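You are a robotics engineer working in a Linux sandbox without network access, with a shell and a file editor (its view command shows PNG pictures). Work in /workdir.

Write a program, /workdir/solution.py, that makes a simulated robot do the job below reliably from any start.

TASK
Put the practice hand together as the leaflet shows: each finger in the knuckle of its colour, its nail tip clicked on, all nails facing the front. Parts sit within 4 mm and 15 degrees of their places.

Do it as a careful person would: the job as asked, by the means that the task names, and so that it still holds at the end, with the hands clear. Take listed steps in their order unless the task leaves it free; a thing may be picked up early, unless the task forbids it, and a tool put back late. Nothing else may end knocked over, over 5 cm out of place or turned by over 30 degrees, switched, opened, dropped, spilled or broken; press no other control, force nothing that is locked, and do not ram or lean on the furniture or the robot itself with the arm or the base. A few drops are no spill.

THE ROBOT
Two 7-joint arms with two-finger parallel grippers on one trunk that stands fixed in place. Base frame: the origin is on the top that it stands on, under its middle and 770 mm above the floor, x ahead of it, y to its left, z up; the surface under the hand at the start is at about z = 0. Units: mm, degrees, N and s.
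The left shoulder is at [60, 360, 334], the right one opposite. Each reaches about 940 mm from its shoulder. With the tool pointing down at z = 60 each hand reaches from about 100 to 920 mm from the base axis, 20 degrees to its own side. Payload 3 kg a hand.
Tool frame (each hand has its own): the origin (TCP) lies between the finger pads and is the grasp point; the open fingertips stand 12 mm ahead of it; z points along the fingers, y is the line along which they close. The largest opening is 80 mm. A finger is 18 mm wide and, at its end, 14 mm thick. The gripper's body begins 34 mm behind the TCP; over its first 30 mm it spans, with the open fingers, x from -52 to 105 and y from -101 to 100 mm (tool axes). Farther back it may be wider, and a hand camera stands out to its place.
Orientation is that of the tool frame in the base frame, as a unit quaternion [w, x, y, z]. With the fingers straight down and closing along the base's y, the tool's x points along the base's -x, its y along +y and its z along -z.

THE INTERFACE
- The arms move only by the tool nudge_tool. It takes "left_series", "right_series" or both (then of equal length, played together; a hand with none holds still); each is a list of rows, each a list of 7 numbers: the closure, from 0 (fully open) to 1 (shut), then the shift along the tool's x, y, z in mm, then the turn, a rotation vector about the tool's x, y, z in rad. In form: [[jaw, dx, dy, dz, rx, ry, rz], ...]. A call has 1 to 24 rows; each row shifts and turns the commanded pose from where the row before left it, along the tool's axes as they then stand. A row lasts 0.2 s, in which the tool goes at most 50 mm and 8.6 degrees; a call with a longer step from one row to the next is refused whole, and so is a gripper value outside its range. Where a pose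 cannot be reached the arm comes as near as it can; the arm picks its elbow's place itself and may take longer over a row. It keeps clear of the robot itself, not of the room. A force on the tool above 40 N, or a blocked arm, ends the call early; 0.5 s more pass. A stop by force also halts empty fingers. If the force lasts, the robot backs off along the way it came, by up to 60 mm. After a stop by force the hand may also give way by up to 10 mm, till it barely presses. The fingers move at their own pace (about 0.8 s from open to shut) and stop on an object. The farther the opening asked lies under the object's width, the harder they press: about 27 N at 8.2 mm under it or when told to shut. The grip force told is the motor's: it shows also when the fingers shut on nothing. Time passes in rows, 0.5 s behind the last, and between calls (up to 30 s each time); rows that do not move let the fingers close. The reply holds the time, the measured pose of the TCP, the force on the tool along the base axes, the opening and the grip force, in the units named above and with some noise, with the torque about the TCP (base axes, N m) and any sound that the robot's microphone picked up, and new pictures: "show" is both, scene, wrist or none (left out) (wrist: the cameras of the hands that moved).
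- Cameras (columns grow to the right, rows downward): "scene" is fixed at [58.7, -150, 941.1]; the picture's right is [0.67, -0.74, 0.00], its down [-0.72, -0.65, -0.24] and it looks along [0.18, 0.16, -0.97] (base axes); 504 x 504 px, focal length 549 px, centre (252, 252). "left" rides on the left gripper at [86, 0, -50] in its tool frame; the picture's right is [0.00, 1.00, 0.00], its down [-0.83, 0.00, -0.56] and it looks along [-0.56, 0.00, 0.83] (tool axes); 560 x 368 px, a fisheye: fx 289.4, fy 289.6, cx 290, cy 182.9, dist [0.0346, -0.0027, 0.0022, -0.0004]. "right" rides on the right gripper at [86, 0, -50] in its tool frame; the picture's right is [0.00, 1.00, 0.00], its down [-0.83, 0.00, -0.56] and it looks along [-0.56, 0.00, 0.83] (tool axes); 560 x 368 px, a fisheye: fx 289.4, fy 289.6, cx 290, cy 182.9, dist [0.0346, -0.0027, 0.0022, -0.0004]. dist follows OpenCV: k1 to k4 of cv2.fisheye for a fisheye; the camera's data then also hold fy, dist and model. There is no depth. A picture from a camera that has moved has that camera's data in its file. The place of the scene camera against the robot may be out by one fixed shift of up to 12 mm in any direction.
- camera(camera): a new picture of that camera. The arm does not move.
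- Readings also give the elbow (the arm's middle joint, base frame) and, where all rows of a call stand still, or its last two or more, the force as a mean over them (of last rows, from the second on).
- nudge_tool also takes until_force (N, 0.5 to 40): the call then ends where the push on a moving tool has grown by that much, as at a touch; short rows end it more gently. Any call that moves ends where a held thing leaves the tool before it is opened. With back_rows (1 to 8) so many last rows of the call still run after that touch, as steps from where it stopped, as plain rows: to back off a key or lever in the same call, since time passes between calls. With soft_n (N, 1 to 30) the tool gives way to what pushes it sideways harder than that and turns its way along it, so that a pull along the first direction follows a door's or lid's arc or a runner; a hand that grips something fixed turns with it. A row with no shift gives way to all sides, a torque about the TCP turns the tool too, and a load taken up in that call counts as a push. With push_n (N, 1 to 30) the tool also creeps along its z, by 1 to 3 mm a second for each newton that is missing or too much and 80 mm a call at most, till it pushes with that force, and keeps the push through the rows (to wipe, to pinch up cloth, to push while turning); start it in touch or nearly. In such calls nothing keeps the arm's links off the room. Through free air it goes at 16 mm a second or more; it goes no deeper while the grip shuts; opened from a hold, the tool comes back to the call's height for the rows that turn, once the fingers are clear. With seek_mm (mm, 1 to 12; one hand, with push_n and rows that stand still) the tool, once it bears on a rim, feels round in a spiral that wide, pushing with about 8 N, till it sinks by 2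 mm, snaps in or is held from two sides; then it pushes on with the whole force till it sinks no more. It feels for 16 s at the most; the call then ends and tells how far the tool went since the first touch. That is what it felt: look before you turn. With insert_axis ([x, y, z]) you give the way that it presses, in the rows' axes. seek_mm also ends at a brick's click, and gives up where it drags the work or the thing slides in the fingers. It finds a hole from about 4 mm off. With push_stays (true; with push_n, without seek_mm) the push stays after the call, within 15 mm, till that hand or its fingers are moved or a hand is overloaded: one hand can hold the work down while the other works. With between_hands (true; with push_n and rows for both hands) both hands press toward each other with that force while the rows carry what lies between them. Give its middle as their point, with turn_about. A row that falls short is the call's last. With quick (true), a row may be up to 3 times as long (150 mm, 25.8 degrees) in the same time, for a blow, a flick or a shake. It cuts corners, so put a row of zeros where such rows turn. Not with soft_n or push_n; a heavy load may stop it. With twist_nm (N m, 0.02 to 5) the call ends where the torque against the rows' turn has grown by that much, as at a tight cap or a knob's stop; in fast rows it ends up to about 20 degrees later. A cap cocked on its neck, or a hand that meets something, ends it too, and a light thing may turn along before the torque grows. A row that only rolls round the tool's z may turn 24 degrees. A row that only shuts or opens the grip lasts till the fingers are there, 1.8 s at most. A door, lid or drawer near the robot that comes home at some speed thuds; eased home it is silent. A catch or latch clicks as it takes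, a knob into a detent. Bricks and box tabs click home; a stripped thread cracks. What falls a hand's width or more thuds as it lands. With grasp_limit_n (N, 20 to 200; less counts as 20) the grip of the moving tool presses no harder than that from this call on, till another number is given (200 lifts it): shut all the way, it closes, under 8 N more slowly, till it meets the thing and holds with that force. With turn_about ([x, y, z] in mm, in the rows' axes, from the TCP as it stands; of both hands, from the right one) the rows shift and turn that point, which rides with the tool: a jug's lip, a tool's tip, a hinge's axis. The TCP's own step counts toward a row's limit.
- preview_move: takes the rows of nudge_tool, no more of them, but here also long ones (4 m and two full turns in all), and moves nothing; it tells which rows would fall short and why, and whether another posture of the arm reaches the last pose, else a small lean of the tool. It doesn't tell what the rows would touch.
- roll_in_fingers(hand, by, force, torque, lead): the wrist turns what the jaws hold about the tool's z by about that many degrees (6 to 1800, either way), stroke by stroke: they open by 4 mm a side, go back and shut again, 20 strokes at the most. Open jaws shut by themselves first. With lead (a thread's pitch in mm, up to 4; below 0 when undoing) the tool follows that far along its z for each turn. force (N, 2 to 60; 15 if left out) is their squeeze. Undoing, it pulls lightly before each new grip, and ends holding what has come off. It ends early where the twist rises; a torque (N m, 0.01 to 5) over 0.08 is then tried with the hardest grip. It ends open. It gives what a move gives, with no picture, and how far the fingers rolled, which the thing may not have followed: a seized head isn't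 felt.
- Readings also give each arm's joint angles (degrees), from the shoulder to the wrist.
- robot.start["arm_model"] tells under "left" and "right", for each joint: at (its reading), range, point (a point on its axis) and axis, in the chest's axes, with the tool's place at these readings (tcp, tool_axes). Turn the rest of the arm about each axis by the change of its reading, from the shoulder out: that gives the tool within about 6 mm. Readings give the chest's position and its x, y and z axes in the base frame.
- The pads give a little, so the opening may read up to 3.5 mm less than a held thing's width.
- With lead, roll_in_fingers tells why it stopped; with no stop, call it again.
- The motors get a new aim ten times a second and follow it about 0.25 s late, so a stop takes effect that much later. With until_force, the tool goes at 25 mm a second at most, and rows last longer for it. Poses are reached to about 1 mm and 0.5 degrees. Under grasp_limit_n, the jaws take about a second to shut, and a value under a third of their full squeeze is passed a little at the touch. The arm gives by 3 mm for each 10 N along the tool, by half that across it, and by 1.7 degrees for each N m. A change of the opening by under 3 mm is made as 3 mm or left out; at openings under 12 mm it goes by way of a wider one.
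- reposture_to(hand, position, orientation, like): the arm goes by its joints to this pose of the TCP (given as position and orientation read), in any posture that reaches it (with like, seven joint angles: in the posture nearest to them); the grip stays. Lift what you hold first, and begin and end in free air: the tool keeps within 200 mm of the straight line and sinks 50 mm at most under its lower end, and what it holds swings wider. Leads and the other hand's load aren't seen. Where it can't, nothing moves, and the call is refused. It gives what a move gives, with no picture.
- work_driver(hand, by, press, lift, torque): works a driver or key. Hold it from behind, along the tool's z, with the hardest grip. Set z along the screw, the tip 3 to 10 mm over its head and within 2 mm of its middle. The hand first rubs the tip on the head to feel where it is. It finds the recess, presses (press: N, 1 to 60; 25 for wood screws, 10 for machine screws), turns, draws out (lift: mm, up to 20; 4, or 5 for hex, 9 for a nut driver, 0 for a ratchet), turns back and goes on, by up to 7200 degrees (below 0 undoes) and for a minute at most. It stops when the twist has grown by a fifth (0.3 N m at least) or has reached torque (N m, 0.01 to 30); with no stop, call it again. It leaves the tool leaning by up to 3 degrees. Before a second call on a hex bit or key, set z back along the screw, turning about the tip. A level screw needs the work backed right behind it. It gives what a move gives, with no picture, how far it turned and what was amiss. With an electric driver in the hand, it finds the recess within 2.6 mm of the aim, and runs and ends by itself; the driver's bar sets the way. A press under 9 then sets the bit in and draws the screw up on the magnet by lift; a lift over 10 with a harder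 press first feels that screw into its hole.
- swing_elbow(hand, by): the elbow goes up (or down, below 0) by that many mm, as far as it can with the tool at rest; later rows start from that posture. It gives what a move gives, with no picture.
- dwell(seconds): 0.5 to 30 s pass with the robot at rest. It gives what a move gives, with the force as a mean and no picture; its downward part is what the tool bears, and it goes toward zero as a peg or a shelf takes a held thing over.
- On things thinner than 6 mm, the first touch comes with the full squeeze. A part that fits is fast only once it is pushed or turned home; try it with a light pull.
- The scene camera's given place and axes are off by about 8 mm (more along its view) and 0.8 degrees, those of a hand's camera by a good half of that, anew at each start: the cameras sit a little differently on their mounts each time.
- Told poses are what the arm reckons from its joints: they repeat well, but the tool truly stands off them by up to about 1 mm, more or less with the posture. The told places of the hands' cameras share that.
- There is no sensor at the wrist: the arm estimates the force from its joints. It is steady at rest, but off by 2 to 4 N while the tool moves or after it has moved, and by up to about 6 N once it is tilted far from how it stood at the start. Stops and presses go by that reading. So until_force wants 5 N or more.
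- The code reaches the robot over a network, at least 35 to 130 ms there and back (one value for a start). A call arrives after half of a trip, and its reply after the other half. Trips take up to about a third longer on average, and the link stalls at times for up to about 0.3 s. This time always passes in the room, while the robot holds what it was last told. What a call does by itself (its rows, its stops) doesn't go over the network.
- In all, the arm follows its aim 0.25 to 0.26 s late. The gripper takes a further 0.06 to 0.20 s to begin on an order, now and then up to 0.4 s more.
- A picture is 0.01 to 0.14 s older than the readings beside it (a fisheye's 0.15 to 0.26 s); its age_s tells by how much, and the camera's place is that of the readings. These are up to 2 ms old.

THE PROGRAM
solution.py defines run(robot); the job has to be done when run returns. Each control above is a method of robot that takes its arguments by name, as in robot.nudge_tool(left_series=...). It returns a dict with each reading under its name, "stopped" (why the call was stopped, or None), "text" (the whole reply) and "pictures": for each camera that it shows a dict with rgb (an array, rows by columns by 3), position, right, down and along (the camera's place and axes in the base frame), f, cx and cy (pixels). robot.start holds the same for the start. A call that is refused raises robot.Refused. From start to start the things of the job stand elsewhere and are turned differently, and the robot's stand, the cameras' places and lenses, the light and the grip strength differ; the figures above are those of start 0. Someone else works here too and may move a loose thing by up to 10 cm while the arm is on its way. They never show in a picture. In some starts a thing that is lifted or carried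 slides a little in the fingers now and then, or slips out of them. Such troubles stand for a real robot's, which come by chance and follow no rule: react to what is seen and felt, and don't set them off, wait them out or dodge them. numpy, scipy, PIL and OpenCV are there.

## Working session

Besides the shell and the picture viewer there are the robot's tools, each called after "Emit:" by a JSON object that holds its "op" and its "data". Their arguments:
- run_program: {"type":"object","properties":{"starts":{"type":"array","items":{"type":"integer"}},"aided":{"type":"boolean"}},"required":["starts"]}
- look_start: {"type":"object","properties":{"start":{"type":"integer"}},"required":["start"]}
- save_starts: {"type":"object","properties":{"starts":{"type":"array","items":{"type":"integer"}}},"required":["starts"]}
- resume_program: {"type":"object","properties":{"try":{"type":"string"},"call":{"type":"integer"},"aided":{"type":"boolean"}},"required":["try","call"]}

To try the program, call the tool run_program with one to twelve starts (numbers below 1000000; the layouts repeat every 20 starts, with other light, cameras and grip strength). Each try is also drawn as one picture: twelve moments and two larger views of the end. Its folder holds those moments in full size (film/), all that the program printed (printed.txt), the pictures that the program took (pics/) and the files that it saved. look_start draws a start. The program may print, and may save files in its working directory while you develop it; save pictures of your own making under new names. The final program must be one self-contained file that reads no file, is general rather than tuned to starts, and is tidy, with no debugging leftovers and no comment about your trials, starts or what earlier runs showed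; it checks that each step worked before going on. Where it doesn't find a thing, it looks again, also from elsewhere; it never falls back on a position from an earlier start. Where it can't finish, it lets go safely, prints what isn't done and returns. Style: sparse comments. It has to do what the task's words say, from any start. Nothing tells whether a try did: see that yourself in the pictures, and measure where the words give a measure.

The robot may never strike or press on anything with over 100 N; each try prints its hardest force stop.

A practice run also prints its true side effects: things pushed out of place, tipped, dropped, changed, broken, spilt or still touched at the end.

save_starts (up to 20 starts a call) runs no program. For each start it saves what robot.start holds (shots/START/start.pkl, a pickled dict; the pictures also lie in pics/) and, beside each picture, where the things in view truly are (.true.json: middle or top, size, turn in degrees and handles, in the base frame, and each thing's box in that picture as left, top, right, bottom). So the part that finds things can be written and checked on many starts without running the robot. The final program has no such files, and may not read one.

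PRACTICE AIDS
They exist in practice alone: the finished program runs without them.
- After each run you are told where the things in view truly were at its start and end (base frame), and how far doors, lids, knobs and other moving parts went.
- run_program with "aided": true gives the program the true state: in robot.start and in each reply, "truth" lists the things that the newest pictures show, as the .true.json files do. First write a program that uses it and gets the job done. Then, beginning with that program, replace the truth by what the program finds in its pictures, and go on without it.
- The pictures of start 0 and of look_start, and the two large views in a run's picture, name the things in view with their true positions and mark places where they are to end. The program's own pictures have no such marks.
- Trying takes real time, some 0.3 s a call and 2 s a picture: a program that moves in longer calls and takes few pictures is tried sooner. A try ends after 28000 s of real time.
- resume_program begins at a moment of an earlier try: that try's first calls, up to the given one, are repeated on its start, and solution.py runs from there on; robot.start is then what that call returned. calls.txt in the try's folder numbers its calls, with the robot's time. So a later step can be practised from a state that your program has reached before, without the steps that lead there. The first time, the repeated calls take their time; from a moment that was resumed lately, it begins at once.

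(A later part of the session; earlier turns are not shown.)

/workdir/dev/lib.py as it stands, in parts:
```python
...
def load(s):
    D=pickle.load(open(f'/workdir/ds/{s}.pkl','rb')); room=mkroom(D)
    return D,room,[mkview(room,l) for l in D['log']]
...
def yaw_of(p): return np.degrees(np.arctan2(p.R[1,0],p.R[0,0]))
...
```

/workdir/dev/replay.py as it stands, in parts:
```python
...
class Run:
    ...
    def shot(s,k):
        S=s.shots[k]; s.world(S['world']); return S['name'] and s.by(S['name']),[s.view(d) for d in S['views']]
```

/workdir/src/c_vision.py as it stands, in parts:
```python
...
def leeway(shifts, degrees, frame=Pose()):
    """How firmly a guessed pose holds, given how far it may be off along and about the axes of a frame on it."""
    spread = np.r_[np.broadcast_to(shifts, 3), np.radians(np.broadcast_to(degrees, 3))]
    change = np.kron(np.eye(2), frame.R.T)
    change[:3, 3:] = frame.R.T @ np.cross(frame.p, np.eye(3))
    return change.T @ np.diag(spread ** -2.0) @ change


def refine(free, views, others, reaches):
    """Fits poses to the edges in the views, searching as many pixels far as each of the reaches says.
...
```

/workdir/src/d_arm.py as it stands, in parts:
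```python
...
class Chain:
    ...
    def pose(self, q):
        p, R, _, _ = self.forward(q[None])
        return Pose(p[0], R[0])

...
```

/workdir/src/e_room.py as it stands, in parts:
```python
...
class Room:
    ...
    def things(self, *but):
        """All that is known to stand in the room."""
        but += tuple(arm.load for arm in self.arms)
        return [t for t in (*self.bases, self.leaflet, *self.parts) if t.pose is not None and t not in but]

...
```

```bash
cd /workdir; cat src/h_job.py; cat dev/dbg.py dev/replay.py dev/sum.py dev/t42.py dev/lib.py dev/build.sh
```

```text
# The job.

TOUCH = 6
FINGER_PUSHES, TIP_PUSHES = [(TOUCH, 5), (14, 7)], [(18, 5), (26, 9)]
PECKS = [(0, 0, 0), (0, 0, 0), (0, 0, 9), (0, 0, -9), (1, 0, 0), (-1, 0, 0), (0, 1, 0), (0, -1, 0)]


def spun_like(pose, model):
    """The pose, spun about its own z to be as near to the model as it can."""
    R = pose.R.T @ model.R
    return pose @ turn(Z, np.degrees(np.arctan2(R[1, 0] - R[0, 1], R[0, 0] + R[1, 1])))


def jaw_frame(hold):
    """A frame on a held part: at the TCP's height, with y across the jaws and z along the part."""
    across = unit(hold.R[1] * (1, 1, 0))
    return Pose(hold.inv.p * Z, np.c_[np.cross(across, Z), across, Z])


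def settled(hold):
    """How a part comes to lie when the jaws shut on it: midway between them, and flat on both."""
    frame, along = jaw_frame(hold), unit(hold.R[:, 2] * (1, 0, 1))
    return Pose(hold(frame.p) * (1, 0, 1), np.c_[np.cross(Y, along), Y, along]) @ frame.inv


class Job(Surveyor):
    def work(self):
        for arm in self.arms:
            arm.line(Pose(arm.aim.p + (-40, 0, max(0, 380 - arm.aim.p[2])), arm.aim.R))
        self.assemble()
        self.finish()

    def assemble(self):
        for _ in range(120):
            try:
                if not self.surveyed:
                    self.survey()
                if not self.step():
                    return
            except Trouble as trouble:
                print(trouble)
                dbg('trouble', self)
                self.surveyed = False
                self.daring += 0.5
                self.retreat()
            if self.daring > 4:
                return

    def step(self):
        """Does the next thing to do; tells whether there was one."""
        for arm in self.arms:
            if arm.load:
                self.insert(arm) if arm.hold.R[2, 2] < -0.9 else self.hand_over(arm)
                return True
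        due = [f for f in self.fingers if not f.seated] or [t for t in self.tips if not t.seated]
        if not due:
            return self.inspect()
        due = sorted((part for part in due if part.pose), key=lambda part: part.is_tip and not part.standing)
        for part in due:
            pick = self.plan(part)
            if pick:
                self.fetch(part, pick)
                return True
        for part in due:
            if self.relocate(part):
                return True
        raise Trouble("no part that is due can be found and reached")

    def fetch(self, part, pick, snug=True):
        arm, (high, hover, _) = pick.route.arm, pick.route.poses
        dbg('fetch', part.name, arm.side, pick.cost, part.standing)
        self.take_over(pick.route)
        arm.jaws(pick.grasp.opening)
        planned, views = part.pose, [arm.look()]
        if not is_there(part, views, self.things(part)):
            raise Trouble(f"the {part.name} is not where it was")
        arm.go(hover, until_force=15)
        views.append(arm.look())
        met = self.fit_part(part, resting(part), views)
        dbg('fit', part, views, met, planned.step_to(part.pose) * (1, 1, 1, 57, 57, 57))
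        if met < 0.3:
            raise Trouble(f"the {part.name} is not as it was")
        tool = (part.pose if part.standing else spun_like(part.pose, planned)) @ pick.grasp.pose
        change = (planned @ pick.grasp.pose).inv @ tool
        if norm(change.p) < 4 and change.angle < 20:
            self.grip(arm, part, tool, snug)
            arm.load = part
            arm.go(backed(tool, HOVER), 8, settle=0)
        arm.go(high)
        if arm.load and snug:
            self.fit_load(arm, arm.look())
        return bool(arm.load)

    def grip(self, arm, part, tool, snug=True):
        arm.go(arm.line_up(tool, (HOVER - 5, HOVER - 10), np.zeros(3)), 3, until_force=TOUCH + 2)
        arm.jaws(0)
        dbg('grip', arm.opening - 2 * part.radius, arm.pose.step_to(tool)[:3], arm.force)
        if arm.opening < 2 * part.radius - 4 or snug and arm.opening > 2 * part.radius + 2:
            raise Trouble(f"the {part.name} is not well between the jaws")
        arm.hold = arm.first_hold = settled(arm.pose.inv @ part.pose) if snug else arm.pose.inv @ part.pose

    def fit_load(self, arm, view):
        """Finds how the part lies in the jaws. Mostly it can only have slid along its axis and spun about it."""
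        part, others = arm.load, self.things()
        known = spun_like(arm.first_hold @ shift(z=(arm.first_hold.inv @ arm.hold).p[2]), arm.hold)
        frame = jaw_frame(known)

        def fit(spread, slides, tilts):
            guesses = [{part: view.pose @ known @ frame @ turn(Y, tilt) @ shift(z=slide) @ turn(Z, spin) @ frame.inv}
                       for slide in slides for tilt in tilts for spin in (0, 15, -15)]
            refine_best(guesses, {part: spread}, [view], others, (6, 3, 2))
            return refine({part: spread}, [view], others, (1.5,)), view.pose.inv @ part.pose

        met, hold = fit(leeway((0.25, 0.3, 3), (0.3, 0.5, 10), frame), (0, -4), (0,))
        if met < 0.55:
            better, moved = fit(leeway((2, 0.3, 3), (0.3, 5, 10), frame), (4, 0, -4, -8), (0, 12, -12))
            dbg('loose', met, better)
            if better > met + 0.08:
                met, hold, arm.first_hold = better, moved, moved
        part.pose = view.pose @ hold
        dbg('load', part, [view], met, (arm.first_hold @ frame).step_to(hold @ frame) * (1, 1, 1, 57, 57, 57))
        if met < 0.25:
            raise Trouble(f"the {part.name} is not seen in the {arm.side} hand")
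        arm.hold = hold

    def hand_over(self, giver):
        part, taker = giver.load, self.other(giver)
        plan = self.plan_handover(giver, part, giver.hold)
        if not plan:
            return self.set_down(giver)
        dbg('handover', part.name, plan.cost, plan.giving.poses[-1].p, plan.taking.poses[-1].p)
        self.take_over(plan.giving)
        giver.go(plan.giving.poses[-1])
        self.travel(plan.taking)
        taker.jaws(plan.grasp.opening)
        views = [taker.look()]
        taker.go(plan.taking.poses[1])
        views.append(taker.look())
        part.pose = giver.pose @ giver.hold
        for view in views:
            view.carried.append(giver.gripper())
        met = self.fit_part(part, leeway(2, (1.5, 1.5, 15)), views)
        dbg('fit', part, views, met, (giver.pose @ giver.hold).step_to(part.pose) * (1, 1, 1, 57, 57, 57))
        if met < 0.3:
            raise Trouble(f"the {part.name} is not seen in the {giver.side} hand")
        giver.hold = giver.first_hold = spun_like(giver.hold, giver.pose.inv @ part.pose)
        tool = part.pose @ plan.grasp.pose
        if (plan.taking.poses[-1].inv @ tool).angle > 10:
            return taker.go(plan.taking.poses[0])
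        self.grip(taker, part, tool)
        giver.load, taker.load = None, part
        giver.jaws(2 * part.radius + JAW_ROOM)
        giver.go(plan.giving.poses[0])
        self.fit_load(taker, taker.look())

    def insert(self, arm):
        part = arm.load
        grasp = Grasp(0, arm.hold.inv, 2 * part.radius + JAW_ROOM)
        route = self.place_route(arm, part, grasp)
        if not route:
            return self.set_down(arm)
        self.take_over(route)
        views = []
        for height in (20, 7):
            tool, seen = self.aim_at_seat(arm, views)
            if not seen:
                raise Trouble(f"the place of the {part.name} is not where it was")
            arm.go(backed(tool, part.travel + height), 2 * height, until_force=15)
        for x, y, spin in PECKS:
            tool, _ = self.aim_at_seat(arm, views)
            if self.push_in(arm, tool @ arm.hold @ shift(x, y) @ turn(Z, spin)):
                break
            views = []
        else:
            print(f"the {part.name} does not go in")
            arm.go(backed(arm.aim, HOVER), 12)
            return self.set_down(arm)
        arm.jaws(grasp.opening)
        arm.load, part.seated, self.daring = None, True, 0.0
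        self.follow_hand()
        arm.go(backed(arm.aim, HOVER), 12)
        view = arm.look()
        dbg('seated', part, [view])
        if not is_there(part, [view], self.things(part)):
            raise Trouble(f"the {part.name} is not seen in its place")
        self.rise(arm)

    def aim_at_seat(self, arm, views):
        """Looks at the held part and at what receives it; tells where the tool has to go, and whether that was seen."""
        part = arm.load
        views.append(arm.look())
        self.fit_load(arm, views[-1])
        base = self.fingers[self.tips.index(part)] if part.is_tip else self.hand
        before, others = base.pose, self.things(base)
        met = refine({base: WOBBLING if part.is_tip else STEADY}, views[-3:], others, (6, 4, 3, 2))
        seen = met > max(0.3, 0.55 - 0.15 * self.daring) and is_there(base, views, others)
        dbg('base', base, views[-1:], met, seen, before.step_to(base.pose) * (1, 1, 1, 57, 57, 57))
        if not seen:
            base.pose = before
        seat = base.pose @ (shift(z=base.length) if part.is_tip else part.seat)
        self.follow_hand()
        return seat @ arm.hold.inv, seen

    def push_in(self, arm, seat):
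        """Lowers the held part to its seat; if it does not go home, lifts it off again."""
        def short():
            return seat.inv((arm.pose @ arm.hold).p)[2]

        part, tool = arm.load, seat @ arm.hold.inv
        foot = arm.hold((0, 0, 0 if part.is_tip else -ROOT_PEG))
        aim = arm.line_up(tool, [part.travel + height for height in (5, 3, 1.2)], foot)
        for force, depth in TIP_PUSHES if part.is_tip else FINGER_PUSHES:
            arm.line(backed(aim, -depth), 1.2, until_force=force)
            clicked = "snap" in arm.text
            if force > TOUCH and not clicked:
                self.fit_load(arm, arm.look())
            home = clicked or short() < 1.5
            dbg('down', short(), arm.pose.step_to(tool) * (1, 1, 1, 57, 57, 57), arm.force, clicked)
            if home or short() > part.travel - 2:
                break
        arm.go(backed(aim, arm.pose.step_to(tool)[2] + (0 if home else part.travel + 6 - short())), 4)
        return home

    def relocate(self, part):
        """Moves a part that cannot be taken as it lies into the open."""
        grasps = axial_grasps(part, part.deep_hold) if part.standing else moving_grasps(part)
        for pick in self.picks(part, grasps)[:4]:
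            if next(self.clearings(pick.route.arm, part, pick.grasp), None):
                if self.fetch(part, pick, snug=False):
                    self.set_down(pick.route.arm)
                return True
        return False

    def set_down(self, arm):
        """Puts the held part on the table, in the open."""
        part, grasp = arm.load, Grasp(0, arm.hold.inv, min(80, arm.opening + JAW_ROOM))
        routes = list(itertools.islice(self.clearings(arm, part, grasp), 8))
        if not routes:
            raise Trouble(f"there is no room to put the {part.name} down")
        route = next((route for route in routes if self.plan(part.at(route.poses[-1] @ arm.hold))), routes[0])
        dbg('set down', part.name, route.poses[-1].p)
        high, hover, tool = route.poses
        self.take_over(route)
        arm.go(hover, until_force=15)
        arm.line(backed(tool, -1), 3, until_force=TOUCH)
        arm.jaws(grasp.opening)
        arm.load, part.pose, self.surveyed = None, arm.pose @ arm.hold, False
        self.daring += 0.5
        arm.go(hover, 8, settle=0)
        arm.go(high)

    def inspect(self):
        """Checks all seats once more; tells whether work is left."""
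        self.locate_parts(self.tour(self.viewpoints(self.arms, self.hand.pose((0, 0, 160)), 220, 2, self.hand.pose.R[:, 0])))
        return not all(part.seated for part in self.parts)

    def retreat(self):
        for arm in self.arms:
            if not arm.load:
                arm.jaws(max(32, min(80, arm.opening + JAW_ROOM * (arm.jaw == 1))))
            if np.abs(arm.q - REST).max() > 0.2:
                arm.line(backed(arm.aim, HOVER), 12)

    def finish(self):
        for arm in self.arms:
            try:
                self.park(arm)
            except Trouble as trouble:
                print(trouble)
        left = [part.name for part in self.parts if not part.seated]
        print("not in place: " + ", ".join(left) if left else "the practice hand is complete")


def run(robot):
    Job(robot).work()


import pickle, time, traceback
np.set_printoptions(suppress=True, precision=2, linewidth=220)
FROM = None
_LOG = open('log.txt', 'w'); _SHOTS = []; _T0 = time.time(); _STATE = {'calls': 0, 'clock': 0, 'truth': {}, 'job': None}


def _overlay(v, things, centre, half=60, zoom=3):
    c = np.round(v.project(centre)).astype(int)
    M = np.array([[zoom, 0, -zoom * (c[0] - half)], [0, zoom, -zoom * (c[1] - half)]], float)
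    im = cv2.warpAffine(np.ascontiguousarray(v.rgb[..., ::-1]), M, (2 * half * zoom,) * 2, flags=cv2.INTER_CUBIC)
    for t in things:
        o = v.outline(t, [x for x in _STATE['job'].things() if x.name != t.name])
        for u in o.pixels if o else []:
            x, y = np.round(M @ np.r_[u, 1]).astype(int)
            if 0 <= x < im.shape[1] and 0 <= y < im.shape[0]: im[y, x] = (255, 255, 0)
    return im[::-1, ::-1].copy()


def _pv(v): return dict(rgb=v.rgb, cells=v.cells, pose=(v.pose.p, v.pose.R), side=[a.side for a in _STATE['job'].arms if a.camera is v.camera][0],
                        carried=[(t.name, t.pose.p, t.pose.R, getattr(t, 'opening', None)) for t in v.carried], opening=v.opening)


def _world():
    j = _STATE['job']
    return dict(things={t.name: (t.pose.p, t.pose.R) for t in (*j.bases, j.leaflet, *j.parts) if t.pose is not None},
                seated=[p.name for p in j.parts if p.seated],
                arms=[dict(cam=(a.camera.pose.p, a.camera.pose.R), q=a.q, pose=(a.pose.p, a.pose.R), aim=(a.aim.p, a.aim.R), jaw=a.jaw, wood=list(a.camera.wood), opening=a.opening, load=a.load and a.load.name,
                           hold=a.hold and (a.hold.p, a.hold.R), first=a.first_hold and (a.first_hold.p, a.first_hold.R)) for a in j.arms])


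def dbg(tag, *args):
    out = []
    thing = next((a for a in args if isinstance(a, Thing)), None)
    views = next((a for a in args if isinstance(a, list) and a and isinstance(a[0], View)), None)
    for a in args:
        if isinstance(a, Thing): out.append(a.name)
        elif isinstance(a, (float, np.floating)): out.append('%.2f' % a)
        elif a is views or isinstance(a, Room): pass
        else: out.append(str(a)[:200])
    n = ''
    if views or tag == 'trouble':
        n = '#%d' % len(_SHOTS)
        _SHOTS.append(dict(tag=tag, name=thing and thing.name, views=[_pv(v) for v in views or []], world=_world()))
        if thing:
            c = thing.pose((0, 0, 125)) if thing is _STATE['job'].hand else thing.centre
            cv2.imwrite('s%03d_%s.jpg' % (len(_SHOTS) - 1, tag), _overlay(views[-1], [thing], c, 90 if thing is _STATE['job'].hand else 75, 2 if thing is _STATE['job'].hand else 3))
    if tag == 'trouble':
        import sys
        out.append(str(sys.exc_info()[1]) + ' @ ' + ' '.join('%s:%d' % (f.name, f.lineno) for f in traceback.extract_tb(sys.exc_info()[2])))
        _STATE['troubles'] = _STATE.get('troubles', 0) + 1
    if tag == 'survey':
        j = _STATE['job']
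        out += ['\n     %s %s z%.2f yaw%.0f' % (t.name, t.centre.round(1), t.pose.R[2, 2], np.degrees(np.arctan2(t.pose.R[1, 0], t.pose.R[0, 0]))) for t in j.things()]
    print('c%d t%.0f r%.0f %s%s' % (_STATE['calls'], _STATE['clock'], time.time() - _T0, tag, n), *out, file=_LOG, flush=True)
    if tag == 'trouble' and _STATE['troubles'] >= _STATE.get('strict', 5): raise SystemExit


class _Spy:
    def __init__(s, robot):
        s._r = robot; s.start = robot.start; s.Refused = robot.Refused

    def __getattr__(s, k):
        f = getattr(s._r, k)

        def call(**kw):
            o = f(**kw); _STATE['calls'] += 1; _STATE['clock'] = o.get('clock', _STATE['clock'])
            if o.get('stopped') and 'as much as was asked' not in o['stopped'] or 'heard' in o['text'] or 'out of reach' in o['text']:
                dbg('  !' + k, o['stopped'], [l for l in o['text'].split('\n') if 'heard' in l or 'reach' in l])
            return o
        return call


_view_init = View.__init__
def _vi(self, picture, arm):
    _view_init(self, picture, arm); self.opening = arm.opening
View.__init__ = _vi


def run(robot):
    job = _STATE['job'] = RESUME(robot, *FROM) if FROM else Job(_Spy(robot))
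    try:
        SETUP(job)
        job.work()
    except SystemExit:
        print('too many troubles')
    except Exception:
        print(traceback.format_exc()[-900:])
    finally:
        dbg('end')
        pickle.dump(dict(shots=_SHOTS, world=_world(), start={k: v for k, v in job.arms[0].robot.start.items() if k != 'truth'}), open('data.pkl', 'wb'))


def SETUP(job):
    pass


def RESUME(robot, name, shot):
    """Dev only: a job in the state of a shot of an earlier run."""
    import glob
    D = pickle.load(open(glob.glob('/workdir/runs/%s*' % name)[0] + '/data.pkl', 'rb'))
    now = robot.start
    spy = _Spy(robot); spy.start = D['start']
    job = _STATE['job'] = Job(spy)
    W = D['shots'][shot]['world']
    things = {t.name: t for t in (*job.bases, job.leaflet, *job.parts)}
    for n, t in things.items():
        t.pose = Pose(*W['things'][n]) if n in W['things'] else None
        if t in job.parts: t.seated = n in W['seated']
    for a, w in zip(job.arms, W['arms']):
        a.camera.pose = Pose(*w['cam']); a.read(now); a.aim = Pose(*w['aim']) if 'aim' in w and norm(w['pose'][0] - a.pose.p) < 0.3 else a.pose
        a.camera.wood = list(w.get('wood', []))
        a.load = w['load'] and things[w['load']]; a.hold = w['hold'] and Pose(*w['hold']); a.first_hold = w.get('first') and Pose(*w['first'])
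        a.jaw = w.get('jaw', 1 if a.load else 1 - a.opening / 80)
    return job
from lib import *
class Run:
    def __init__(s,name):
        s.dir=glob.glob(f'/workdir/runs/{name}*')[0]; s.D=pickle.load(open(s.dir+'/data.pkl','rb'))
        r=Rb(); r.start=s.D['start']; s.job=Job(r); s.shots=s.D['shots']
    def all(s): j=s.job; return [*j.bases,j.leaflet,*j.parts]
    def by(s,n): return [t for t in s.all() if t.name==n][0]
    def world(s,W):
        j=s.job
        for t in s.all():
            t.pose=Pose(*W['things'][t.name]) if t.name in W['things'] else None
            if t in j.parts: t.seated=t.name in W['seated']
        for a,w in zip(j.arms,W['arms']):
            a.camera.pose=Pose(*w['cam']); a.q=w['q']; a.pose=a.aim=Pose(*w['pose']); a.opening=w['opening']
            a.load=w['load'] and s.by(w['load']); a.hold=w['hold'] and Pose(*w['hold']); a.first_hold=w.get('first') and Pose(*w['first'])
    def view(s,d):
        v=View.__new__(View); arm=s.job.arms[d['side']=='right']; v.camera=arm.camera; v.rgb=d['rgb']; v.cells=d['cells']; v.arm=arm
        v.pose=v.told=Pose(*d['pose']); v.contrast=v.rgb.astype(np.float32)@OPPONENT.T
        v.carried=[arm.gripper(Pose(p,R),d['opening'] if i==0 else 18) if n=='gripper' else s.by(n).at(Pose(p,R)) for i,(n,p,R,_) in enumerate(d['carried'])]
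        return v
    def shot(s,k):
        S=s.shots[k]; s.world(S['world']); return S['name'] and s.by(S['name']),[s.view(d) for d in S['views']]
import sys,glob,re
for d in sorted(sum((glob.glob(f'/workdir/runs/{a}*') for a in sys.argv[1:]),[])):
    try: L=open(d+'/log.txt').read().split('\n')
    except Exception: print(d,'no log'); continue
    print('==',d.split('/')[-1], [l for l in L if l][-1][:40], 'surveys',sum(' survey#' in l for l in L),'downs',sum(' down ' in l and 'set down' not in l for l in L),'seated',sum(' seated#' in l for l in L))
    for l in L:
        if 'trouble' in l or 'set down' in l or ('  !' in l and 'heard: snap' not in l) or ' loose ' in l: print('   ',l[:260])
from replay import *
for name in sys.argv[1:]:
    r=Run(name); j=r.job
    k=[i for i,s in enumerate(r.shots) if s['tag']=='survey'][0]
    _,views=r.shot(k); was=j.hand.pose
    for a in j.arms: a.camera.pose=a.camera.told
    for t in j.things(): t.pose=None
    far=[v for v in views if v.eye.p[2]>330][:6]
    j.locate_bases(views[:6]); p1=j.hand.pose
    free = {**dict.fromkeys(j.bases, SLIDING), **{arm.camera: leeway(4, 0.6) for arm in j.arms}}
    others = j.things(*j.bases)
    refine(free, views, others, (6, 4))
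    met = refine({**free, **dict.fromkeys(views, leeway(0.3, 0.06))}, views, others, (3, 2, 2))
    print(name,ps(was),'|',ps(p1),'|',ps(j.hand.pose),round(met,2))
import pickle,glob,sys,time,os
os.environ['OMP_NUM_THREADS']='1'; os.environ['OPENBLAS_NUM_THREADS']='1'
sys.path.insert(0,'/workdir/dev')
from mont import mont
def dbg(*a): pass
for f in sorted(glob.glob('/workdir/src/*.py')): exec(compile(open(f).read(),f,'exec'))
np.set_printoptions(suppress=True,precision=2,linewidth=200)
class Rb: pass
def mkroom(D):
    r=Rb(); r.start=D['start']; return Room(r)
def mkview(room,l):
    arm=room.arms[l['side']=='right']; keep=arm.pose,arm.opening
    arm.pose=Pose(l['p'],l['R']); arm.opening=l['opening']
    v=View(l['pic'],arm); v.tag=l.get('tag'); v.side=l['side']; arm.pose,arm.opening=keep
    return v
def load(s):
    D=pickle.load(open(f'/workdir/ds/{s}.pkl','rb')); room=mkroom(D)
    return D,room,[mkview(room,l) for l in D['log']]
def ps(p): return '%s %s'%(p.p.round(2),np.degrees(p.rotvec).round(2))
def yaw_of(p): return np.degrees(np.arctan2(p.R[1,0],p.R[0,0]))
def wrap(a): return (a+180)%360-180
def overlay(v,things,center=None,half=60,zoom=4,others=(),dots=True):
    c=np.round(v.project(center)).astype(int) if center is not None else np.array([280,184])
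    hx,hy=(half,half) if center is not None else (280,184)
    M=np.array([[zoom,0,-zoom*(c[0]-hx)],[0,zoom,-zoom*(c[1]-hy)]],float)
    im=cv2.warpAffine(np.ascontiguousarray(v.rgb[...,::-1]),M,(int(2*hx*zoom),int(2*hy*zoom)),flags=cv2.INTER_CUBIC)
    for t in things:
        o=v.outline(t,[x for x in list(things)+list(others) if x is not t])
        if o:
            for u in o.pixels:
                x,y=np.round(M@np.r_[u,1]).astype(int); k=2 if zoom>2 else 1
                if 0<=x<im.shape[1]-1 and 0<=y<im.shape[0]-1: im[y:y+k,x:x+k]=(255,255,0)
    return im[::-1,::-1].copy()
def label(im,text):
    cv2.putText(im,text,(3,im.shape[0]-6),0,0.45,(255,255,255),1); return im
PAL=np.array([(0,110,170),(190,190,255),(255,255,255),(70,70,70),(0,0,255),(0,255,255),(0,255,0),(255,80,0),(255,0,200)],float)
def classes(v): return (np.moveaxis(chances()[:9,v.cells],0,-1)@PAL).astype(np.uint8)[::-1,::-1].copy()
#!/bin/sh
cd /workdir; cat src/*.py "$@" > solution.py
```

```bash
cd /workdir; python3 dev/sum.py 025 | cut -c1-230; for s in 1 3 7 15; do echo == $s; grep -E "calibrated|bases met" runs/025_start$s/log.txt | cut -c1-220; done
```

```text
== 025_start1 c1103 t1775 r1742 end surveys 4 downs 46 seated 2
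    c225 t314 r279 loose 0.53 0.65
    c264 t365 r322 loose 0.50 0.71
    c340 t450 r405 set down index finger [441.76 241.49  57.04]
    c621 t916 r819 set down little finger [440.24 239.95  42.78]
    c626 t932 r832 trouble#94 the right arm was stopped: stopped in row 5 (right hand): the force on the tool changed by as much as was asked; the commanded pose now lies on the row's line, as far along as the tool got @ assemble:
    c629 t937 r841 trouble#95 the hand, the block and the board are not all to be seen @ assemble:1429 survey:1314
    c879 t1347 r1328 set down little finger [440.22 239.91  44.01]
    c884 t1362 r1342 trouble#118 the right arm was stopped: stopped in row 5 (right hand): the force on the tool changed by as much as was asked; the commanded pose now lies on the row's line, as far along as the tool got @ assemb
    c887 t1367 r1351 trouble#119 the hand, the block and the board are not all to be seen @ assemble:1429 survey:1314
    c914 t1418 r1405   !reposture_to stopped (right hand): the held thing left the tool; the commanded pose is now the measured one ['heard: thud']
    c1103 t1775 r1742   !nudge_tool stopped in row 17 (right hand): the held thing left the tool; the commanded pose is now the measured one ['heard: thud, thud']
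    c1103 t1775 r1742 trouble#123 the little finger slipped out @ assemble:1430 step:1445 hand_over:1524 take_over:1060 travel:1023 go:893 line:881 play:874 read:859
== 025_start15 c1724 t2824 r2649 end surveys 6 downs 66 seated 7
    c386 t591 r522 set down index finger [439.44 119.65  55.49]
    c388 t597 r526   !reposture_to stopped (right hand): the held thing left the tool; the commanded pose is now the measured one ['heard: thud']
    c388 t597 r526 trouble#58 the index finger slipped out @ assemble:1430 step:1445 insert:1569 set_down:1635 take_over:1060 travel:1026 swing:908 read:859
    c668 t1075 r945 set down little finger [439.44 119.62  42.9 ]
    c1040 t1699 r1504 trouble#132 no part that is due can be found and reached @ assemble:1430 step:1459
    c1358 t2185 r1976 trouble#185 the place of the little nail tip is not where it was @ assemble:1430 step:1445 insert:1559
    c1539 t2511 r2359 loose 0.35 0.36
    c1539 t2511 r2359 trouble#189 the place of the little nail tip is not where it was @ assemble:1430 step:1445 insert:1559
    c1618 t2657 r2506   !nudge_tool stopped in row 22 (right hand): the held thing left the tool; the commanded pose is now the measured one []
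    c1724 t2824 r2649 trouble#191 no part that is due can be found and reached @ assemble:1430 step:1459
== 025_start3 c1494 t2587 r2395 end surveys 7 downs 48 seated 4
    c236 t342 r289 set down index finger [469.72 209.79  55.12]
    c420 t717 r590 trouble#51 the index finger is not as it was @ assemble:1430 step:1454 fetch:1474
    c609 t1072 r882 trouble#55 the index finger is not as it was @ assemble:1430 step:1454 fetch:1474
    c862 t1498 r1239 set down little finger [470.06 210.47  43.11]
    c1139 t1958 r1655 set down thumb finger [469.53 209.2   32.6 ]
    c1144 t1977 r1670 trouble#118 the right arm was stopped: stopped in row 5 (right hand): the force on the tool changed by as much as was asked; the commanded pose now lies on the row's line, as far along as the tool got @ assem
    c1303 t2235 r1955 trouble#141 the left arm cannot swing there: it found no way there; nothing moved @ assemble:1430 step:1445 insert:1554 take_over:1060 travel:1026 swing:911
    c1494 t2587 r2395 trouble#145 the place of the little finger is not where it was @ assemble:1430 step:1445 insert:1559
== 025_start7 c2337 t3748 r3669 end surveys 9 downs 93 seated 10
    c149 t222 r201 set down middle finger [439.89 179.92  65.87]
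    c442 t724 r659 loose 0.54 0.74
    c555 t859 r797 set down little finger [440.09 179.51  42.87]
    c559 t874 r811 trouble#80 the right arm was stopped: stopped in row 4 (right hand): the force on the tool changed by as much as was asked; the commanded pose now lies on the row's line, as far along as the tool got @ assemble:
    c772 t1225 r1234 set down little finger [469.49 270.47  43.21]
    c1090 t1721 r1725 set down little finger [440.32 180.56  43.19]
    c1206 t1941 r1921   !reposture_to stopped (left hand): the held thing left the tool; the commanded pose is now the measured one ['heard: thud']
    c1206 t1941 r1921 trouble#159 the little finger slipped out @ assemble:1430 step:1445 insert:1554 take_over:1060 travel:1026 swing:908 read:859
    c1334 t2163 r2144 loose 0.49 0.64
    c1388 t2224 r2231 loose 0.53 0.67
    c1397 t2235 r2246 set down little finger [438.95 178.87  45.98]
    c1600 t2621 r2599 trouble#192 the little finger is not as it was @ assemble:1430 step:1454 fetch:1474
    c1802 t2943 r2890 set down little finger [439.7  180.13  42.54]
    c2000 t3271 r3167 loose 0.49 0.64
    c2185 t3531 r3464 loose 0.54 0.72
== 1
c50 t74 r55 bases met 0.67
c84 t129 r92 calibrated 0.67 [array([ 2.79, -2.33, -2.27, -0.  ,  0.02, -0.08]), array([ 5.32,  4.09, -0.29, -0.04,  0.38,  0.01])]
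c377 t519 r455 bases met 0.60
c409 t569 r496 calibrated 0.62 [array([ 2.64, -2.75, -2.11, -0.04,  0.01, -0.06]), array([ 5.6 ,  3.76, -0.47, -0.11,  0.33,  0.01])]
c659 t986 r898 bases met 0.60
c688 t1035 r950 calibrated 0.85 [array([ 2.56, -2.35, -2.24, -0.05,  0.03, -0.07]), array([ 5.15,  3.27, -0.43, -0.24,  0.45, -0.  ])]
c914 t1418 r1406 bases met 0.62
c948 t1476 r1458 calibrated 0.66 [array([ 2.28, -2.14, -2.01, -0.01,  0.05, -0.04]), array([ 5.56,  3.77, -0.07, -0.06,  0.31,  0.07])]
== 3
c28 t45 r33 bases met 0.84
c62 t104 r70 calibrated 0.86 [array([-2.91, -3.17, -3.27,  0.24, -0.56,  0.38]), array([-2.35, -0.64, -4.21, -0.08,  0.26,  0.36])]
c270 t414 r341 bases met 0.75
c294 t460 r370 calibrated 0.83 [array([-2.58, -3.39, -3.35,  0.22, -0.61,  0.42]), array([-1.36, -0.06, -4.28,  0.05,  0.12,  0.33])]
c451 t769 r631 bases met 0.74
c479 t818 r665 calibrated 0.84 [array([-2.77, -3.2 , -3.55,  0.23, -0.6 ,  0.38]), array([-1.45, -0.63, -4.17, -0.04,  0.1 ,  0.3 ])]
c634 t1113 r913 bases met 0.80
c658 t1162 r945 calibrated 0.87 [array([-2.79, -3.42, -3.16,  0.21, -0.58,  0.42]), array([-2.66, -0.48, -4.28, -0.06,  0.29,  0.37])]
c900 t1570 r1292 bases met 0.78
c928 t1618 r1328 calibrated 0.86 [array([-3.01, -3.04, -3.24,  0.28, -0.54,  0.42]), array([-1.2 , -0.59, -4.34, -0.12,  0.03,  0.27])]
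c1173 t2026 r1724 bases met 0.75
c1200 t2075 r1778 calibrated 0.87 [array([-3.13, -2.94, -3.28,  0.3 , -0.56,  0.38]), array([-2.34, -0.  , -4.27,  0.06,  0.24,  0.29])]
c1335 t2282 r2011 bases met 0.78
c1358 t2327 r2060 calibrated 0.84 [array([-2.79, -3.73, -3.11,  0.21, -0.61,  0.4 ]), array([-1.07, -0.2 , -3.96,  0.03, -0.  ,  0.29])]
== 7
c28 t45 r36 bases met 0.51
c61 t105 r79 calibrated 0.53 [array([-2.49, -1.24, -5.43,  0.09, -0.38, -0.52]), array([ 0.24, -1.61, -1.16,  0.15, -0.1 , -0.07])]
c187 t296 r259 bases met 0.61
c220 t354 r309 calibrated 0.62 [array([-4.57, -2.2 , -5.48, -0.09, -0.15, -0.43]), array([ 0.23, -2.47, -0.79,  0.03, -0.11, -0.  ])]
c618 t968 r924 bases met 0.70
c646 t1015 r976 calibrated 0.78 [array([-4.6 , -2.01, -6.27, -0.06, -0.15, -0.43]), array([ 0.79, -2.83, -0.88,  0.01, -0.23, -0.08])]
c809 t1300 r1295 bases met 0.76
c843 t1357 r1343 calibrated 0.83 [array([-4.75, -2.15, -6.03, -0.1 , -0.14, -0.4 ]), array([ 0.95, -2.18, -1.39,  0.06, -0.22, -0.07])]
c1123 t1782 r1780 bases met 0.77
c1153 t1832 r1814 calibrated 0.84 [array([-4.6 , -2.53, -6.  , -0.12, -0.17, -0.41]), array([ 0.78, -2.26, -1.15,  0.06, -0.18, -0.04])]
c1233 t1984 r1963 bases met 0.61
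c1263 t2037 r2003 calibrated 0.62 [array([-6.8 , -0.61, -5.46,  0.36,  0.04, -0.45]), array([ 0.3 , -2.62, -0.9 ,  0.  , -0.13, -0.09])]
c1432 t2298 r2301 bases met 0.77
c1462 t2350 r2343 calibrated 0.84 [array([-4.39, -2.14, -5.74, -0.11, -0.19, -0.4 ]), array([ 0.66, -2.62, -1.25, -0.02, -0.18, -0.08])]
c1628 t2664 r2635 bases met 0.61
c1660 t2719 r2676 calibrated 0.63 [array([-5.11, -2.33, -5.26, -0.12, -0.17, -0.37]), array([ 0.62, -2.48, -1.07,  0.03, -0.15,  0.07])]
c1841 t3014 r2946 bases met 0.73
c1871 t3066 r2984 calibrated 0.82 [array([-4.56, -1.67, -6.16, -0.02, -0.17, -0.43]), array([ 0.63, -2.29, -1.06,  0.06, -0.18, -0.05])]
== 15
c28 t44 r35 bases met 0.63
c66 t105 r70 calibrated 0.63 [array([ 0.99, -3.76, 11.02, -0.29,  0.63,  0.44]), array([-6.98,  1.66,  2.56, -0.17,  0.09, -0.16])]
c416 t642 r564 bases met 0.57
c451 t702 r608 calibrated 0.62 [array([ 1.8 , -3.24, 12.52, -0.12,  0.54,  0.37]), array([-6.94,  2.03,  2.97, -0.17,  0.09, -0.23])]
c705 t1146 r997 bases met 0.73
c741 t1205 r1041 calibrated 0.83 [array([ 1.39, -3.64, 11.47, -0.24,  0.59,  0.43]), array([-7.15,  1.93,  2.63, -0.18,  0.08, -0.14])]
c1069 t1741 r1537 bases met 0.67
c1103 t1802 r1578 calibrated 0.81 [array([ 1.27, -3.03, 11.45, -0.13,  0.58,  0.4 ]), array([-7.05,  2.35,  2.5 , -0.12,  0.05, -0.16])]
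c1391 t2241 r2047 bases met 0.56
c1411 t2279 r2089 calibrated 0.60 [array([ 2.33, -3.24, 12.42, -0.07,  0.43,  0.31]), array([-6.71,  1.53,  3.7 , -0.31, -0.04, -0.04])]
c1572 t2563 r2413 bases met 0.67
c1594 t2604 r2454 calibrated 0.79 [array([ 1.62, -3.82, 11.83, -0.25,  0.52,  0.39]), array([-6.83,  1.79,  3.23, -0.15, -0.01, -0.15])]
```

```bash
cd /workdir; ls runs/025_start1 | head -20; ls runs/025_start1/film | head -20; ls shots | head -30; cat dev/truth.py
```

```text
calls.txt
data.pkl
film
film.png
log.txt
pics
printed.txt
s001_fit.jpg
s002_load.jpg
s003_load.jpg
s004_base.jpg
s005_load.jpg
s006_base.jpg
s007_load.jpg
s008_base.jpg
s009_load.jpg
s010_base.jpg
s011_load.jpg
s012_base.jpg
s013_load.jpg
00_0s.png
01_47s.png
02_93s.png
03_172s.png
04_267s.png
05_415s.png
06_580s.png
07_784s.png
08_968s.png
09_1210s.png
10_1511s.png
11_1775s.png
0
1
10
11
12
13
14
15
16
17
18
19
2
3
4
5
6
7
8
9
import pickle, time
COL={'red':'thumb','yellow':'index','green':'middle','blue':'ring','purple':'little'}
def short(n):
    w=n.split()
    if w[0] in COL: return COL[w[0]]+' nail tip'
    if n=='practice thumb': return 'thumb finger'
    if w[-1]=='finger': return w[1]+' finger'
    if w[-1]=='leaflet': return 'leaflet'
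    return n
class Spy:
    """records truth from every reply"""
    def __init__(s,robot):
        s._r=robot; s.start=robot.start; s.Refused=robot.Refused; s.truth={}; s._up(robot.start)
    def _up(s,o):
        for t in o.get('truth') or []: s.truth[short(t['name'])]=t
        return o
    def __getattr__(s,k):
        f=getattr(s._r,k)
        return lambda **kw: s._up(f(**kw))
```

```bash
cd /workdir; cat > dev/t44.py <<'E'
from replay import *
for name in sys.argv[1:]:
    r=Run(name); j=r.job
    for k in [i for i,s in enumerate(r.shots) if s['tag']=='survey']:
        _,views=r.shot(k)
        out=[]
        for b in j.bases:
            keep=b.pose
            m=refine({b:leeway(0.01,0.001)},views[:14],j.things(b),(2,)); b.pose=keep
            out.append('%s %s %.0f m%.2f'%(b.name[:8],b.pose.p.round(1),yaw_of(b.pose),m))
        print(name,k,len(views),' | '.join(out),flush=True)
E
cd dev; python3 t44.py 025_start1 025_start7 025_start15; cat ../shots/1/pics/*scene*.true.json | python3 -c "
import json,sys
for t in json.load(sys.stdin)['things'] if 0 else []: print(t)
" 2>/dev/null; ls ../shots/1 ../shots/1/pics; head -c 1500 ../shots/1/pics/*scene*true.json
```

```text
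025_start1 0 22 practice [244.7  -7.9   0.2] -105 m0.85 | finger b [301.5 231.    0. ] 88 m0.89 | nail tip [ 255.2 -216.5   -0.2] -98 m0.21
025_start1 70 38 practice [244.5  -7.8  -0.1] -105 m0.80 | finger b [301.6 231.    0.1] 88 m0.85 | nail tip [ 253.5 -214.4   -0. ] -150 m0.16
025_start1 96 37 practice [245.2  -7.    0.4] -105 m0.81 | finger b [301.5 230.7   0.1] -92 m0.86 | nail tip [ 259.2 -222.    -0.5] -87 m0.85
025_start1 120 38 practice [245.3  -6.5   0.1] -105 m0.83 | finger b [301.7 230.7  -0.2] 88 m0.92 | nail tip [ 250.2 -217.3    0. ] -96 m0.23
025_start7 0 16 practice [230.3 -21.5  -0.3] 75 m0.56 | finger b [278.9 236.1   0.1] -97 m0.87 | nail tip [ 231.9 -243.1   -0.1] 32 m0.18
025_start7 23 40 practice [230.4 -20.9   0.4] -105 m0.79 | finger b [278.9 236.   -0.2] -97 m0.89 | nail tip [ 236.4 -238.8   -0.1] 26 m0.18
025_start7 81 27 practice [230.8 -18.8   0.8] -105 m0.69 | finger b [278.8 236.1  -0. ] 83 m0.84 | nail tip [ 238.3 -242.5   -0.6] 95 m0.77
025_start7 105 23 practice [231.4 -17.7   0.4] -105 m0.76 | finger b [279.  236.    0.2] 83 m0.90 | nail tip [ 238.3 -242.4   -0.7] 95 m0.86
025_start7 156 19 practice [231.4 -17.1   0.6] -105 m0.74 | finger b [279.  236.    0.2] -97 m0.89 | nail tip [ 238.4 -242.3   -0.8] -85 m0.82
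025_start7 160 16 practice [231.5 -17.1  -0. ] -105 m0.72 | finger b [279.  236.   -0.2] -97 m0.91 | nail tip [ 245.7 -243.6   -0. ] 34 m0.18
025_start7 190 36 practice [231.7 -15.4   0.5] -105 m0.71 | finger b [279.  236.2   0.1] -97 m0.91 | nail tip [ 238.5 -242.3   -0.7] -85 m0.85
025_start7 193 21 practice [231.4 -15.8   0. ] -105 m0.75 | finger b [279.2 236.1  -0.1] -98 m0.88 | nail tip [ 232.5 -246.7   -0.1] 37 m0.18
025_start7 218 14 practice [231.8 -15.2   0.3] -105 m0.68 | finger b [279.1 236.    0.1] -97 m0.85 | nail tip [ 238.4 -242.    -0.4] 95 m0.81
025_start15 0 40 practice [265.4 -23.5   0.7] -102 m0.80 | finger b [286.  234.3   0.1] -154 m0.21 | nail tip [ 284.  -243.2   -0.2] -83 m0.85
025_start15 59 38 practice [265.6 -23.3   0. ] -102 m0.76 | finger b [283.7 238.1   0.2] 84 m0.89 | nail tip [ 278.5 -236.2    0.2] -142 m0.21
025_start15 85 39 practice [265.4 -22.5   0.5] -102 m0.76 | finger b [284.  238.    0.6] 84 m0.90 | nail tip [ 284.4 -243.4   -0.8] -83 m0.84
025_start15 133 20 practice [264.1 -23.7   0.5] -102 m0.76 | finger b [283.8 237.6   0.6] -96 m0.89 | nail tip [ 284.1 -243.4   -0.7] -83 m0.80
025_start15 186 33 practice [262.9 -25.    0.4] -102 m0.68 | finger b [283.5 237.8  -0.2] 84 m0.84 | nail tip [ 289.4 -249.6   -0.1] 33 m0.19
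025_start15 190 33 practice [263.1 -24.8   1.5] -102 m0.63 | finger b [283.6 237.7  -0. ] -96 m0.79 | nail tip [ 284.  -243.1   -1. ] 97 m0.83
../shots/1:
pics
start.pkl

../shots/1/pics:
000_left.json
000_left.png
000_left.true.json
000_right.json
000_right.png
000_right.true.json
000_scene.json
000_scene.png
000_scene.true.json
{"time_s": 0.0, "things": [{"name": "practice hand", "centre": [244.0, -8.0, 66.0], "size": [150.0, 110.0, 131.0], "yaw": -105.0, "tilt": 0, "foot_top_z": [0.0, 131.0], "box": [219, 237, 312, 313]}, {"name": "practice thumb", "centre": [346.0, 368.0, 10.0], "size": [21.0, 21.0, 48.0], "yaw": -1.0, "tilt": 89, "foot_top_z": [-3.0, 23.0], "box": [47, 220, 74, 232]}, {"name": "practice index finger", "centre": [329.0, 174.0, 40.0], "size": [19.0, 19.0, 70.0], "yaw": -112.0, "tilt": 0, "foot_top_z": [6.0, 75.0], "box": [155, 218, 169, 235]}, {"name": "practice middle finger", "centre": [267.0, 259.0, 45.0], "size": [19.0, 19.0, 80.0], "yaw": -84.0, "tilt": 0, "foot_top_z": [6.0, 85.0], "box": [104, 253, 122, 270]}, {"name": "practice ring finger", "centre": [331.0, 229.0, 42.0], "size": [19.0, 19.0, 74.0], "yaw": -67.0, "tilt": 0, "foot_top_z": [6.0, 79.0], "box": [124, 218, 139, 235]}, {"name": "practice little finger", "centre": [265.0, 203.0, 34.0], "size": [17.0, 17.0, 57.0], "yaw": -102.0, "tilt": 0, "foot_top_z": [6.0, 63.0], "box": [140, 256, 153, 270]}, {"name": "red nail tip", "centre": [222.0, -195.0, 31.0], "size": [19.0, 20.0, 38.0], "yaw": -102.0, "tilt": 0, "foot_top_z": [12.0, 50.0], "box": [365, 275, 377, 287]}, {"name": "yellow nail tip", "centre": [288.0, -220.0, 31.0], "size": [17.0, 18.0, 38.0], "yaw": -77.0, "tilt": 0, "foot_top_z": [12.0, 50.0], "box": [376, 239, 388, 251]}, {"name": "green nail tip", "centre": [225.0, -251.0,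 31.0], "size": [18.0, 18.0, 38.
```

```bash
cd /workdir; sed -n 1,140p runs/025_start3/log.txt | grep -v "^     " | grep -v "  step\|shares" | cut -c1-190
```

```text
c28 t45 r32 bases ['finger block', 'nail tip board', 'practice hand']
c28 t45 r33 bases met 0.84
c62 t104 r70 calibrated 0.86 [array([-2.91, -3.17, -3.27,  0.24, -0.56,  0.38]), array([-2.35, -0.64, -4.21, -0.08,  0.26,  0.36])]
c62 t104 r84 parts 10 10 0
c62 t104 r85 turn middle finger 0.33 167.77
c62 t104 r85 turn ring finger 0.29 74.59
c62 t104 r86 turn index finger 0.11 120.92
c62 t104 r86 turn little finger 0.22 103.45
c62 t104 r86 turn thumb finger 0.04 56.43
c62 t104 r87 survey#0 
c62 t104 r87 fetch middle finger right 0.00 True
c70 t130 r99 turn middle finger 0.33 0.25
c70 t130 r99 fit#1 middle finger 0.89 [ 0.17 -0.06 -0.51  0.01  0.16 -0.37]
c74 t137 r102 grip -0.90 [-0.03  0.34 -0.01] [-2.3  2.9  1.5]
c78 t141 r105 load#2 middle finger 0.78 [-0.01 -0.02  0.42 -0.41 -0.07  0.78]
c81 t144 r110 load#3 middle finger 0.70 [ 0.03 -0.    0.28 -0.21 -0.11  0.77]
c81 t144 r110 base#4 practice hand 0.89 True [ 0.27  0.04 -0.52  0.07 -0.15  0.  ]
c84 t147 r113 load#5 middle finger 0.72 [ 0.02 -0.01  0.33 -0.26 -0.12  5.21]
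c84 t147 r114 base#6 practice hand 0.88 True [ 0.23  0.1  -0.48  0.04 -0.09  0.01]
c87 t149 r116 load#7 middle finger 0.75 [ 0.04 -0.07  0.36 -0.22 -0.03  1.93]
c87 t149 r117 base#8 practice hand 0.89 True [ 0.1   0.02 -0.13 -0.01 -0.06  0.  ]
c91 t156 r121 down 0.94 [ 0.32  0.03  0.94 -0.    0.07 -0.15] [1.6 0.3 1.2] False
c96 t161 r125 seated#9 middle finger
c97 t162 r126 fetch ring finger right 0.07 True
c104 t176 r133 turn ring finger 0.51 2.42
c104 t176 r133 fit#10 ring finger 0.85 [ 0.22 -0.18 -0.22 -0.29  0.21  2.58]
c108 t183 r136 grip -0.90 [-0.33 -0.24  0.09] [-0.9  0.7  1.5]
c112 t187 r140 load#11 ring finger 0.76 [-0.01 -0.02 -0.2  -0.42 -0.09  0.48]
c115 t190 r143 load#12 ring finger 0.70 [-0.   -0.02 -0.16 -0.27 -0.04  2.63]
c115 t190 r143 base#13 practice hand 0.94 True [-0.36  0.43 -0.45  0.04  0.04 -0.02]
c118 t195 r148 load#14 ring finger 0.71 [ 0.02 -0.04 -0.26 -0.28 -0.13  3.08]
c118 t195 r148 base#15 practice hand 0.90 True [-0.27 -0.18 -0.26 -0.01  0.02  0.01]
c121 t198 r152 load#16 ring finger 0.69 [-0.02 -0.05  0.06 -0.24  0.22  2.44]
c121 t198 r152 base#17 practice hand 0.86 True [-0.2  -0.16 -0.2  -0.02  0.01 -0.03]
c125 t204 r157 down 2.25 [ 0.03 -0.21  2.25 -0.   -0.04  0.1 ] [-1.1 -0.3  2.1] False
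c128 t207 r160 load#18 ring finger 0.75 [-0.13 -0.05 -0.01 -0.26  0.64  1.26]
c128 t207 r160 down 2.18 [ 0.05 -0.35  2.25 -0.   -0.04  0.1 ] [-0.6  1.6  1.3] False
c131 t210 r164 load#19 ring finger 0.72 [-0.09 -0.06 -0.23 -0.17  0.62  2.06]
c131 t210 r164 base#20 practice hand 0.88 True [-0.46 -0.15 -0.13 -0.03  0.04 -0.02]
c135 t216 r169 down 1.94 [-0.39 -0.47  1.95 -0.1   0.1  -0.3 ] [-1.3 -0.1  2.9] False
c138 t219 r172 load#21 ring finger 0.67 [ 0.11 -0.06 -2.27 -0.07 -0.5  -0.33]
c138 t219 r172 down -0.02 [-0.07 -0.71  2.01 -0.15  0.21 -0.3 ] [0.1 2.1 2.5] False
c143 t224 r177 seated#22 ring finger
c144 t225 r179 fetch index finger right 0.02 True
c152 t243 r190 turn index finger 0.36 3.70
c152 t243 r191 fit#23 index finger 0.76 [-0.7   0.49  0.04  0.74  0.95 -4.  ]
c156 t250 r194 grip -0.80 [ 0.14  0.12 -0.17] [-1.6  0.6  2.3]
c160 t254 r198 load#24 index finger 0.73 [ 0.2  -0.06 -0.02 -0.35 -0.69 -0.66]
c163 t257 r201 load#25 index finger 0.78 [ 0.23  0.05 -0.06 -0.28 -0.8   0.92]
c163 t257 r201 base#26 practice hand 0.87 True [ 1.64  0.78  0.17  0.02 -0.03  0.04]
c166 t262 r206 load#27 index finger 0.80 [ 0.26  0.04 -0.08 -0.3  -0.89  0.71]
c166 t262 r206 base#28 practice hand 0.80 True [ 0.2  -0.37  0.24 -0.03  0.02  0.14]
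c169 t264 r209 load#29 index finger 0.77 [ 0.21  0.04  0.12 -0.33 -0.63  0.79]
c169 t264 r209 base#30 practice hand 0.81 True [-0.   -0.07 -0.09  0.    0.02 -0.06]
c173 t271 r215 down 1.89 [ 0.05  0.41  1.9  -0.1  -0.28 -0.26] [-0.5  2.4  1.5] False
c176 t274 r219 load#31 index finger 0.78 [ 0.12  0.02  0.17 -0.19 -0.48  0.21]
c176 t274 r219 down 1.94 [ 0.05  0.41  1.9  -0.1  -0.28 -0.26] [0.6 3.  1.3] False
c179 t277 r222 load#32 index finger 0.78 [ 0.09  0.02  0.2  -0.26 -0.    1.  ]
c179 t277 r223 base#33 practice hand 0.86 True [ 0.19 -0.11  0.08  0.01  0.01  0.02]
c183 t283 r228 down 1.80 [-0.14  0.14  1.8  -0.19 -0.09  0.1 ] [-0.6  2.6  2. ] False
c186 t286 r232 load#34 index finger 0.79 [-0.08  0.04  0.25 -0.07  0.25  1.8 ]
c186 t286 r232 down 1.86 [-0.22  0.2   1.81 -0.24  0.01  0.1 ] [-1.3  2.4  0.9] False
c189 t289 r236 load#35 index finger 0.77 [-0.08  0.07  0.18 -0.21  0.34  2.04]
c189 t289 r236 base#36 practice hand 0.85 True [-0.2  -0.13 -0.1   0.    0.02 -0.07]
c193 t296 r242 down 2.18 [-0.46  0.44  2.18  0.09 -0.03 -0.09] [0.4 1.6 1.9] False
c196 t299 r247 load#37 index finger 0.78 [-0.1  -0.01  0.26 -0.05  0.3   1.24]
c196 t299 r247 down 2.26 [-0.46  0.44  2.18  0.09 -0.03 -0.09] [-0.2  1.8  1.1] False
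c199 t302 r250 load#38 index finger 0.75 [-0.06 -0.08  0.2  -0.1   0.39  0.47]
c199 t302 r250 base#39 practice hand 0.84 True [ 0.04  0.12  0.04 -0.07 -0.01 -0.07]
c203 t307 r254 down 14.35 [ 0.05  0.83 14.35 -0.14 -0.24 -0.14] [-1.1  1.1  1.3] False
c206 t309 r257 load#40 index finger 0.78 [-0.1   0.03  0.28 -0.13  0.45  1.95]
c206 t309 r257 base#41 practice hand 0.88 True [ 0.12 -0.01 -0.13  0.09 -0.04  0.21]
c210 t315 r262 down 2.34 [-0.96 -0.1   2.35  0.18 -0.   -0.17] [-0.4  1.2  2.8] False
c213 t318 r266 load#42 index finger 0.78 [-0.21  0.06  0.35 -0.2   0.73  2.47]
c213 t318 r266 down 2.41 [-0.97 -0.09  2.34  0.13 -0.16 -0.21] [1.3 3.8 1.8] False
c216 t322 r270 load#43 index finger 0.74 [-0.22  0.06  0.14 -0.2   0.94  2.45]
```

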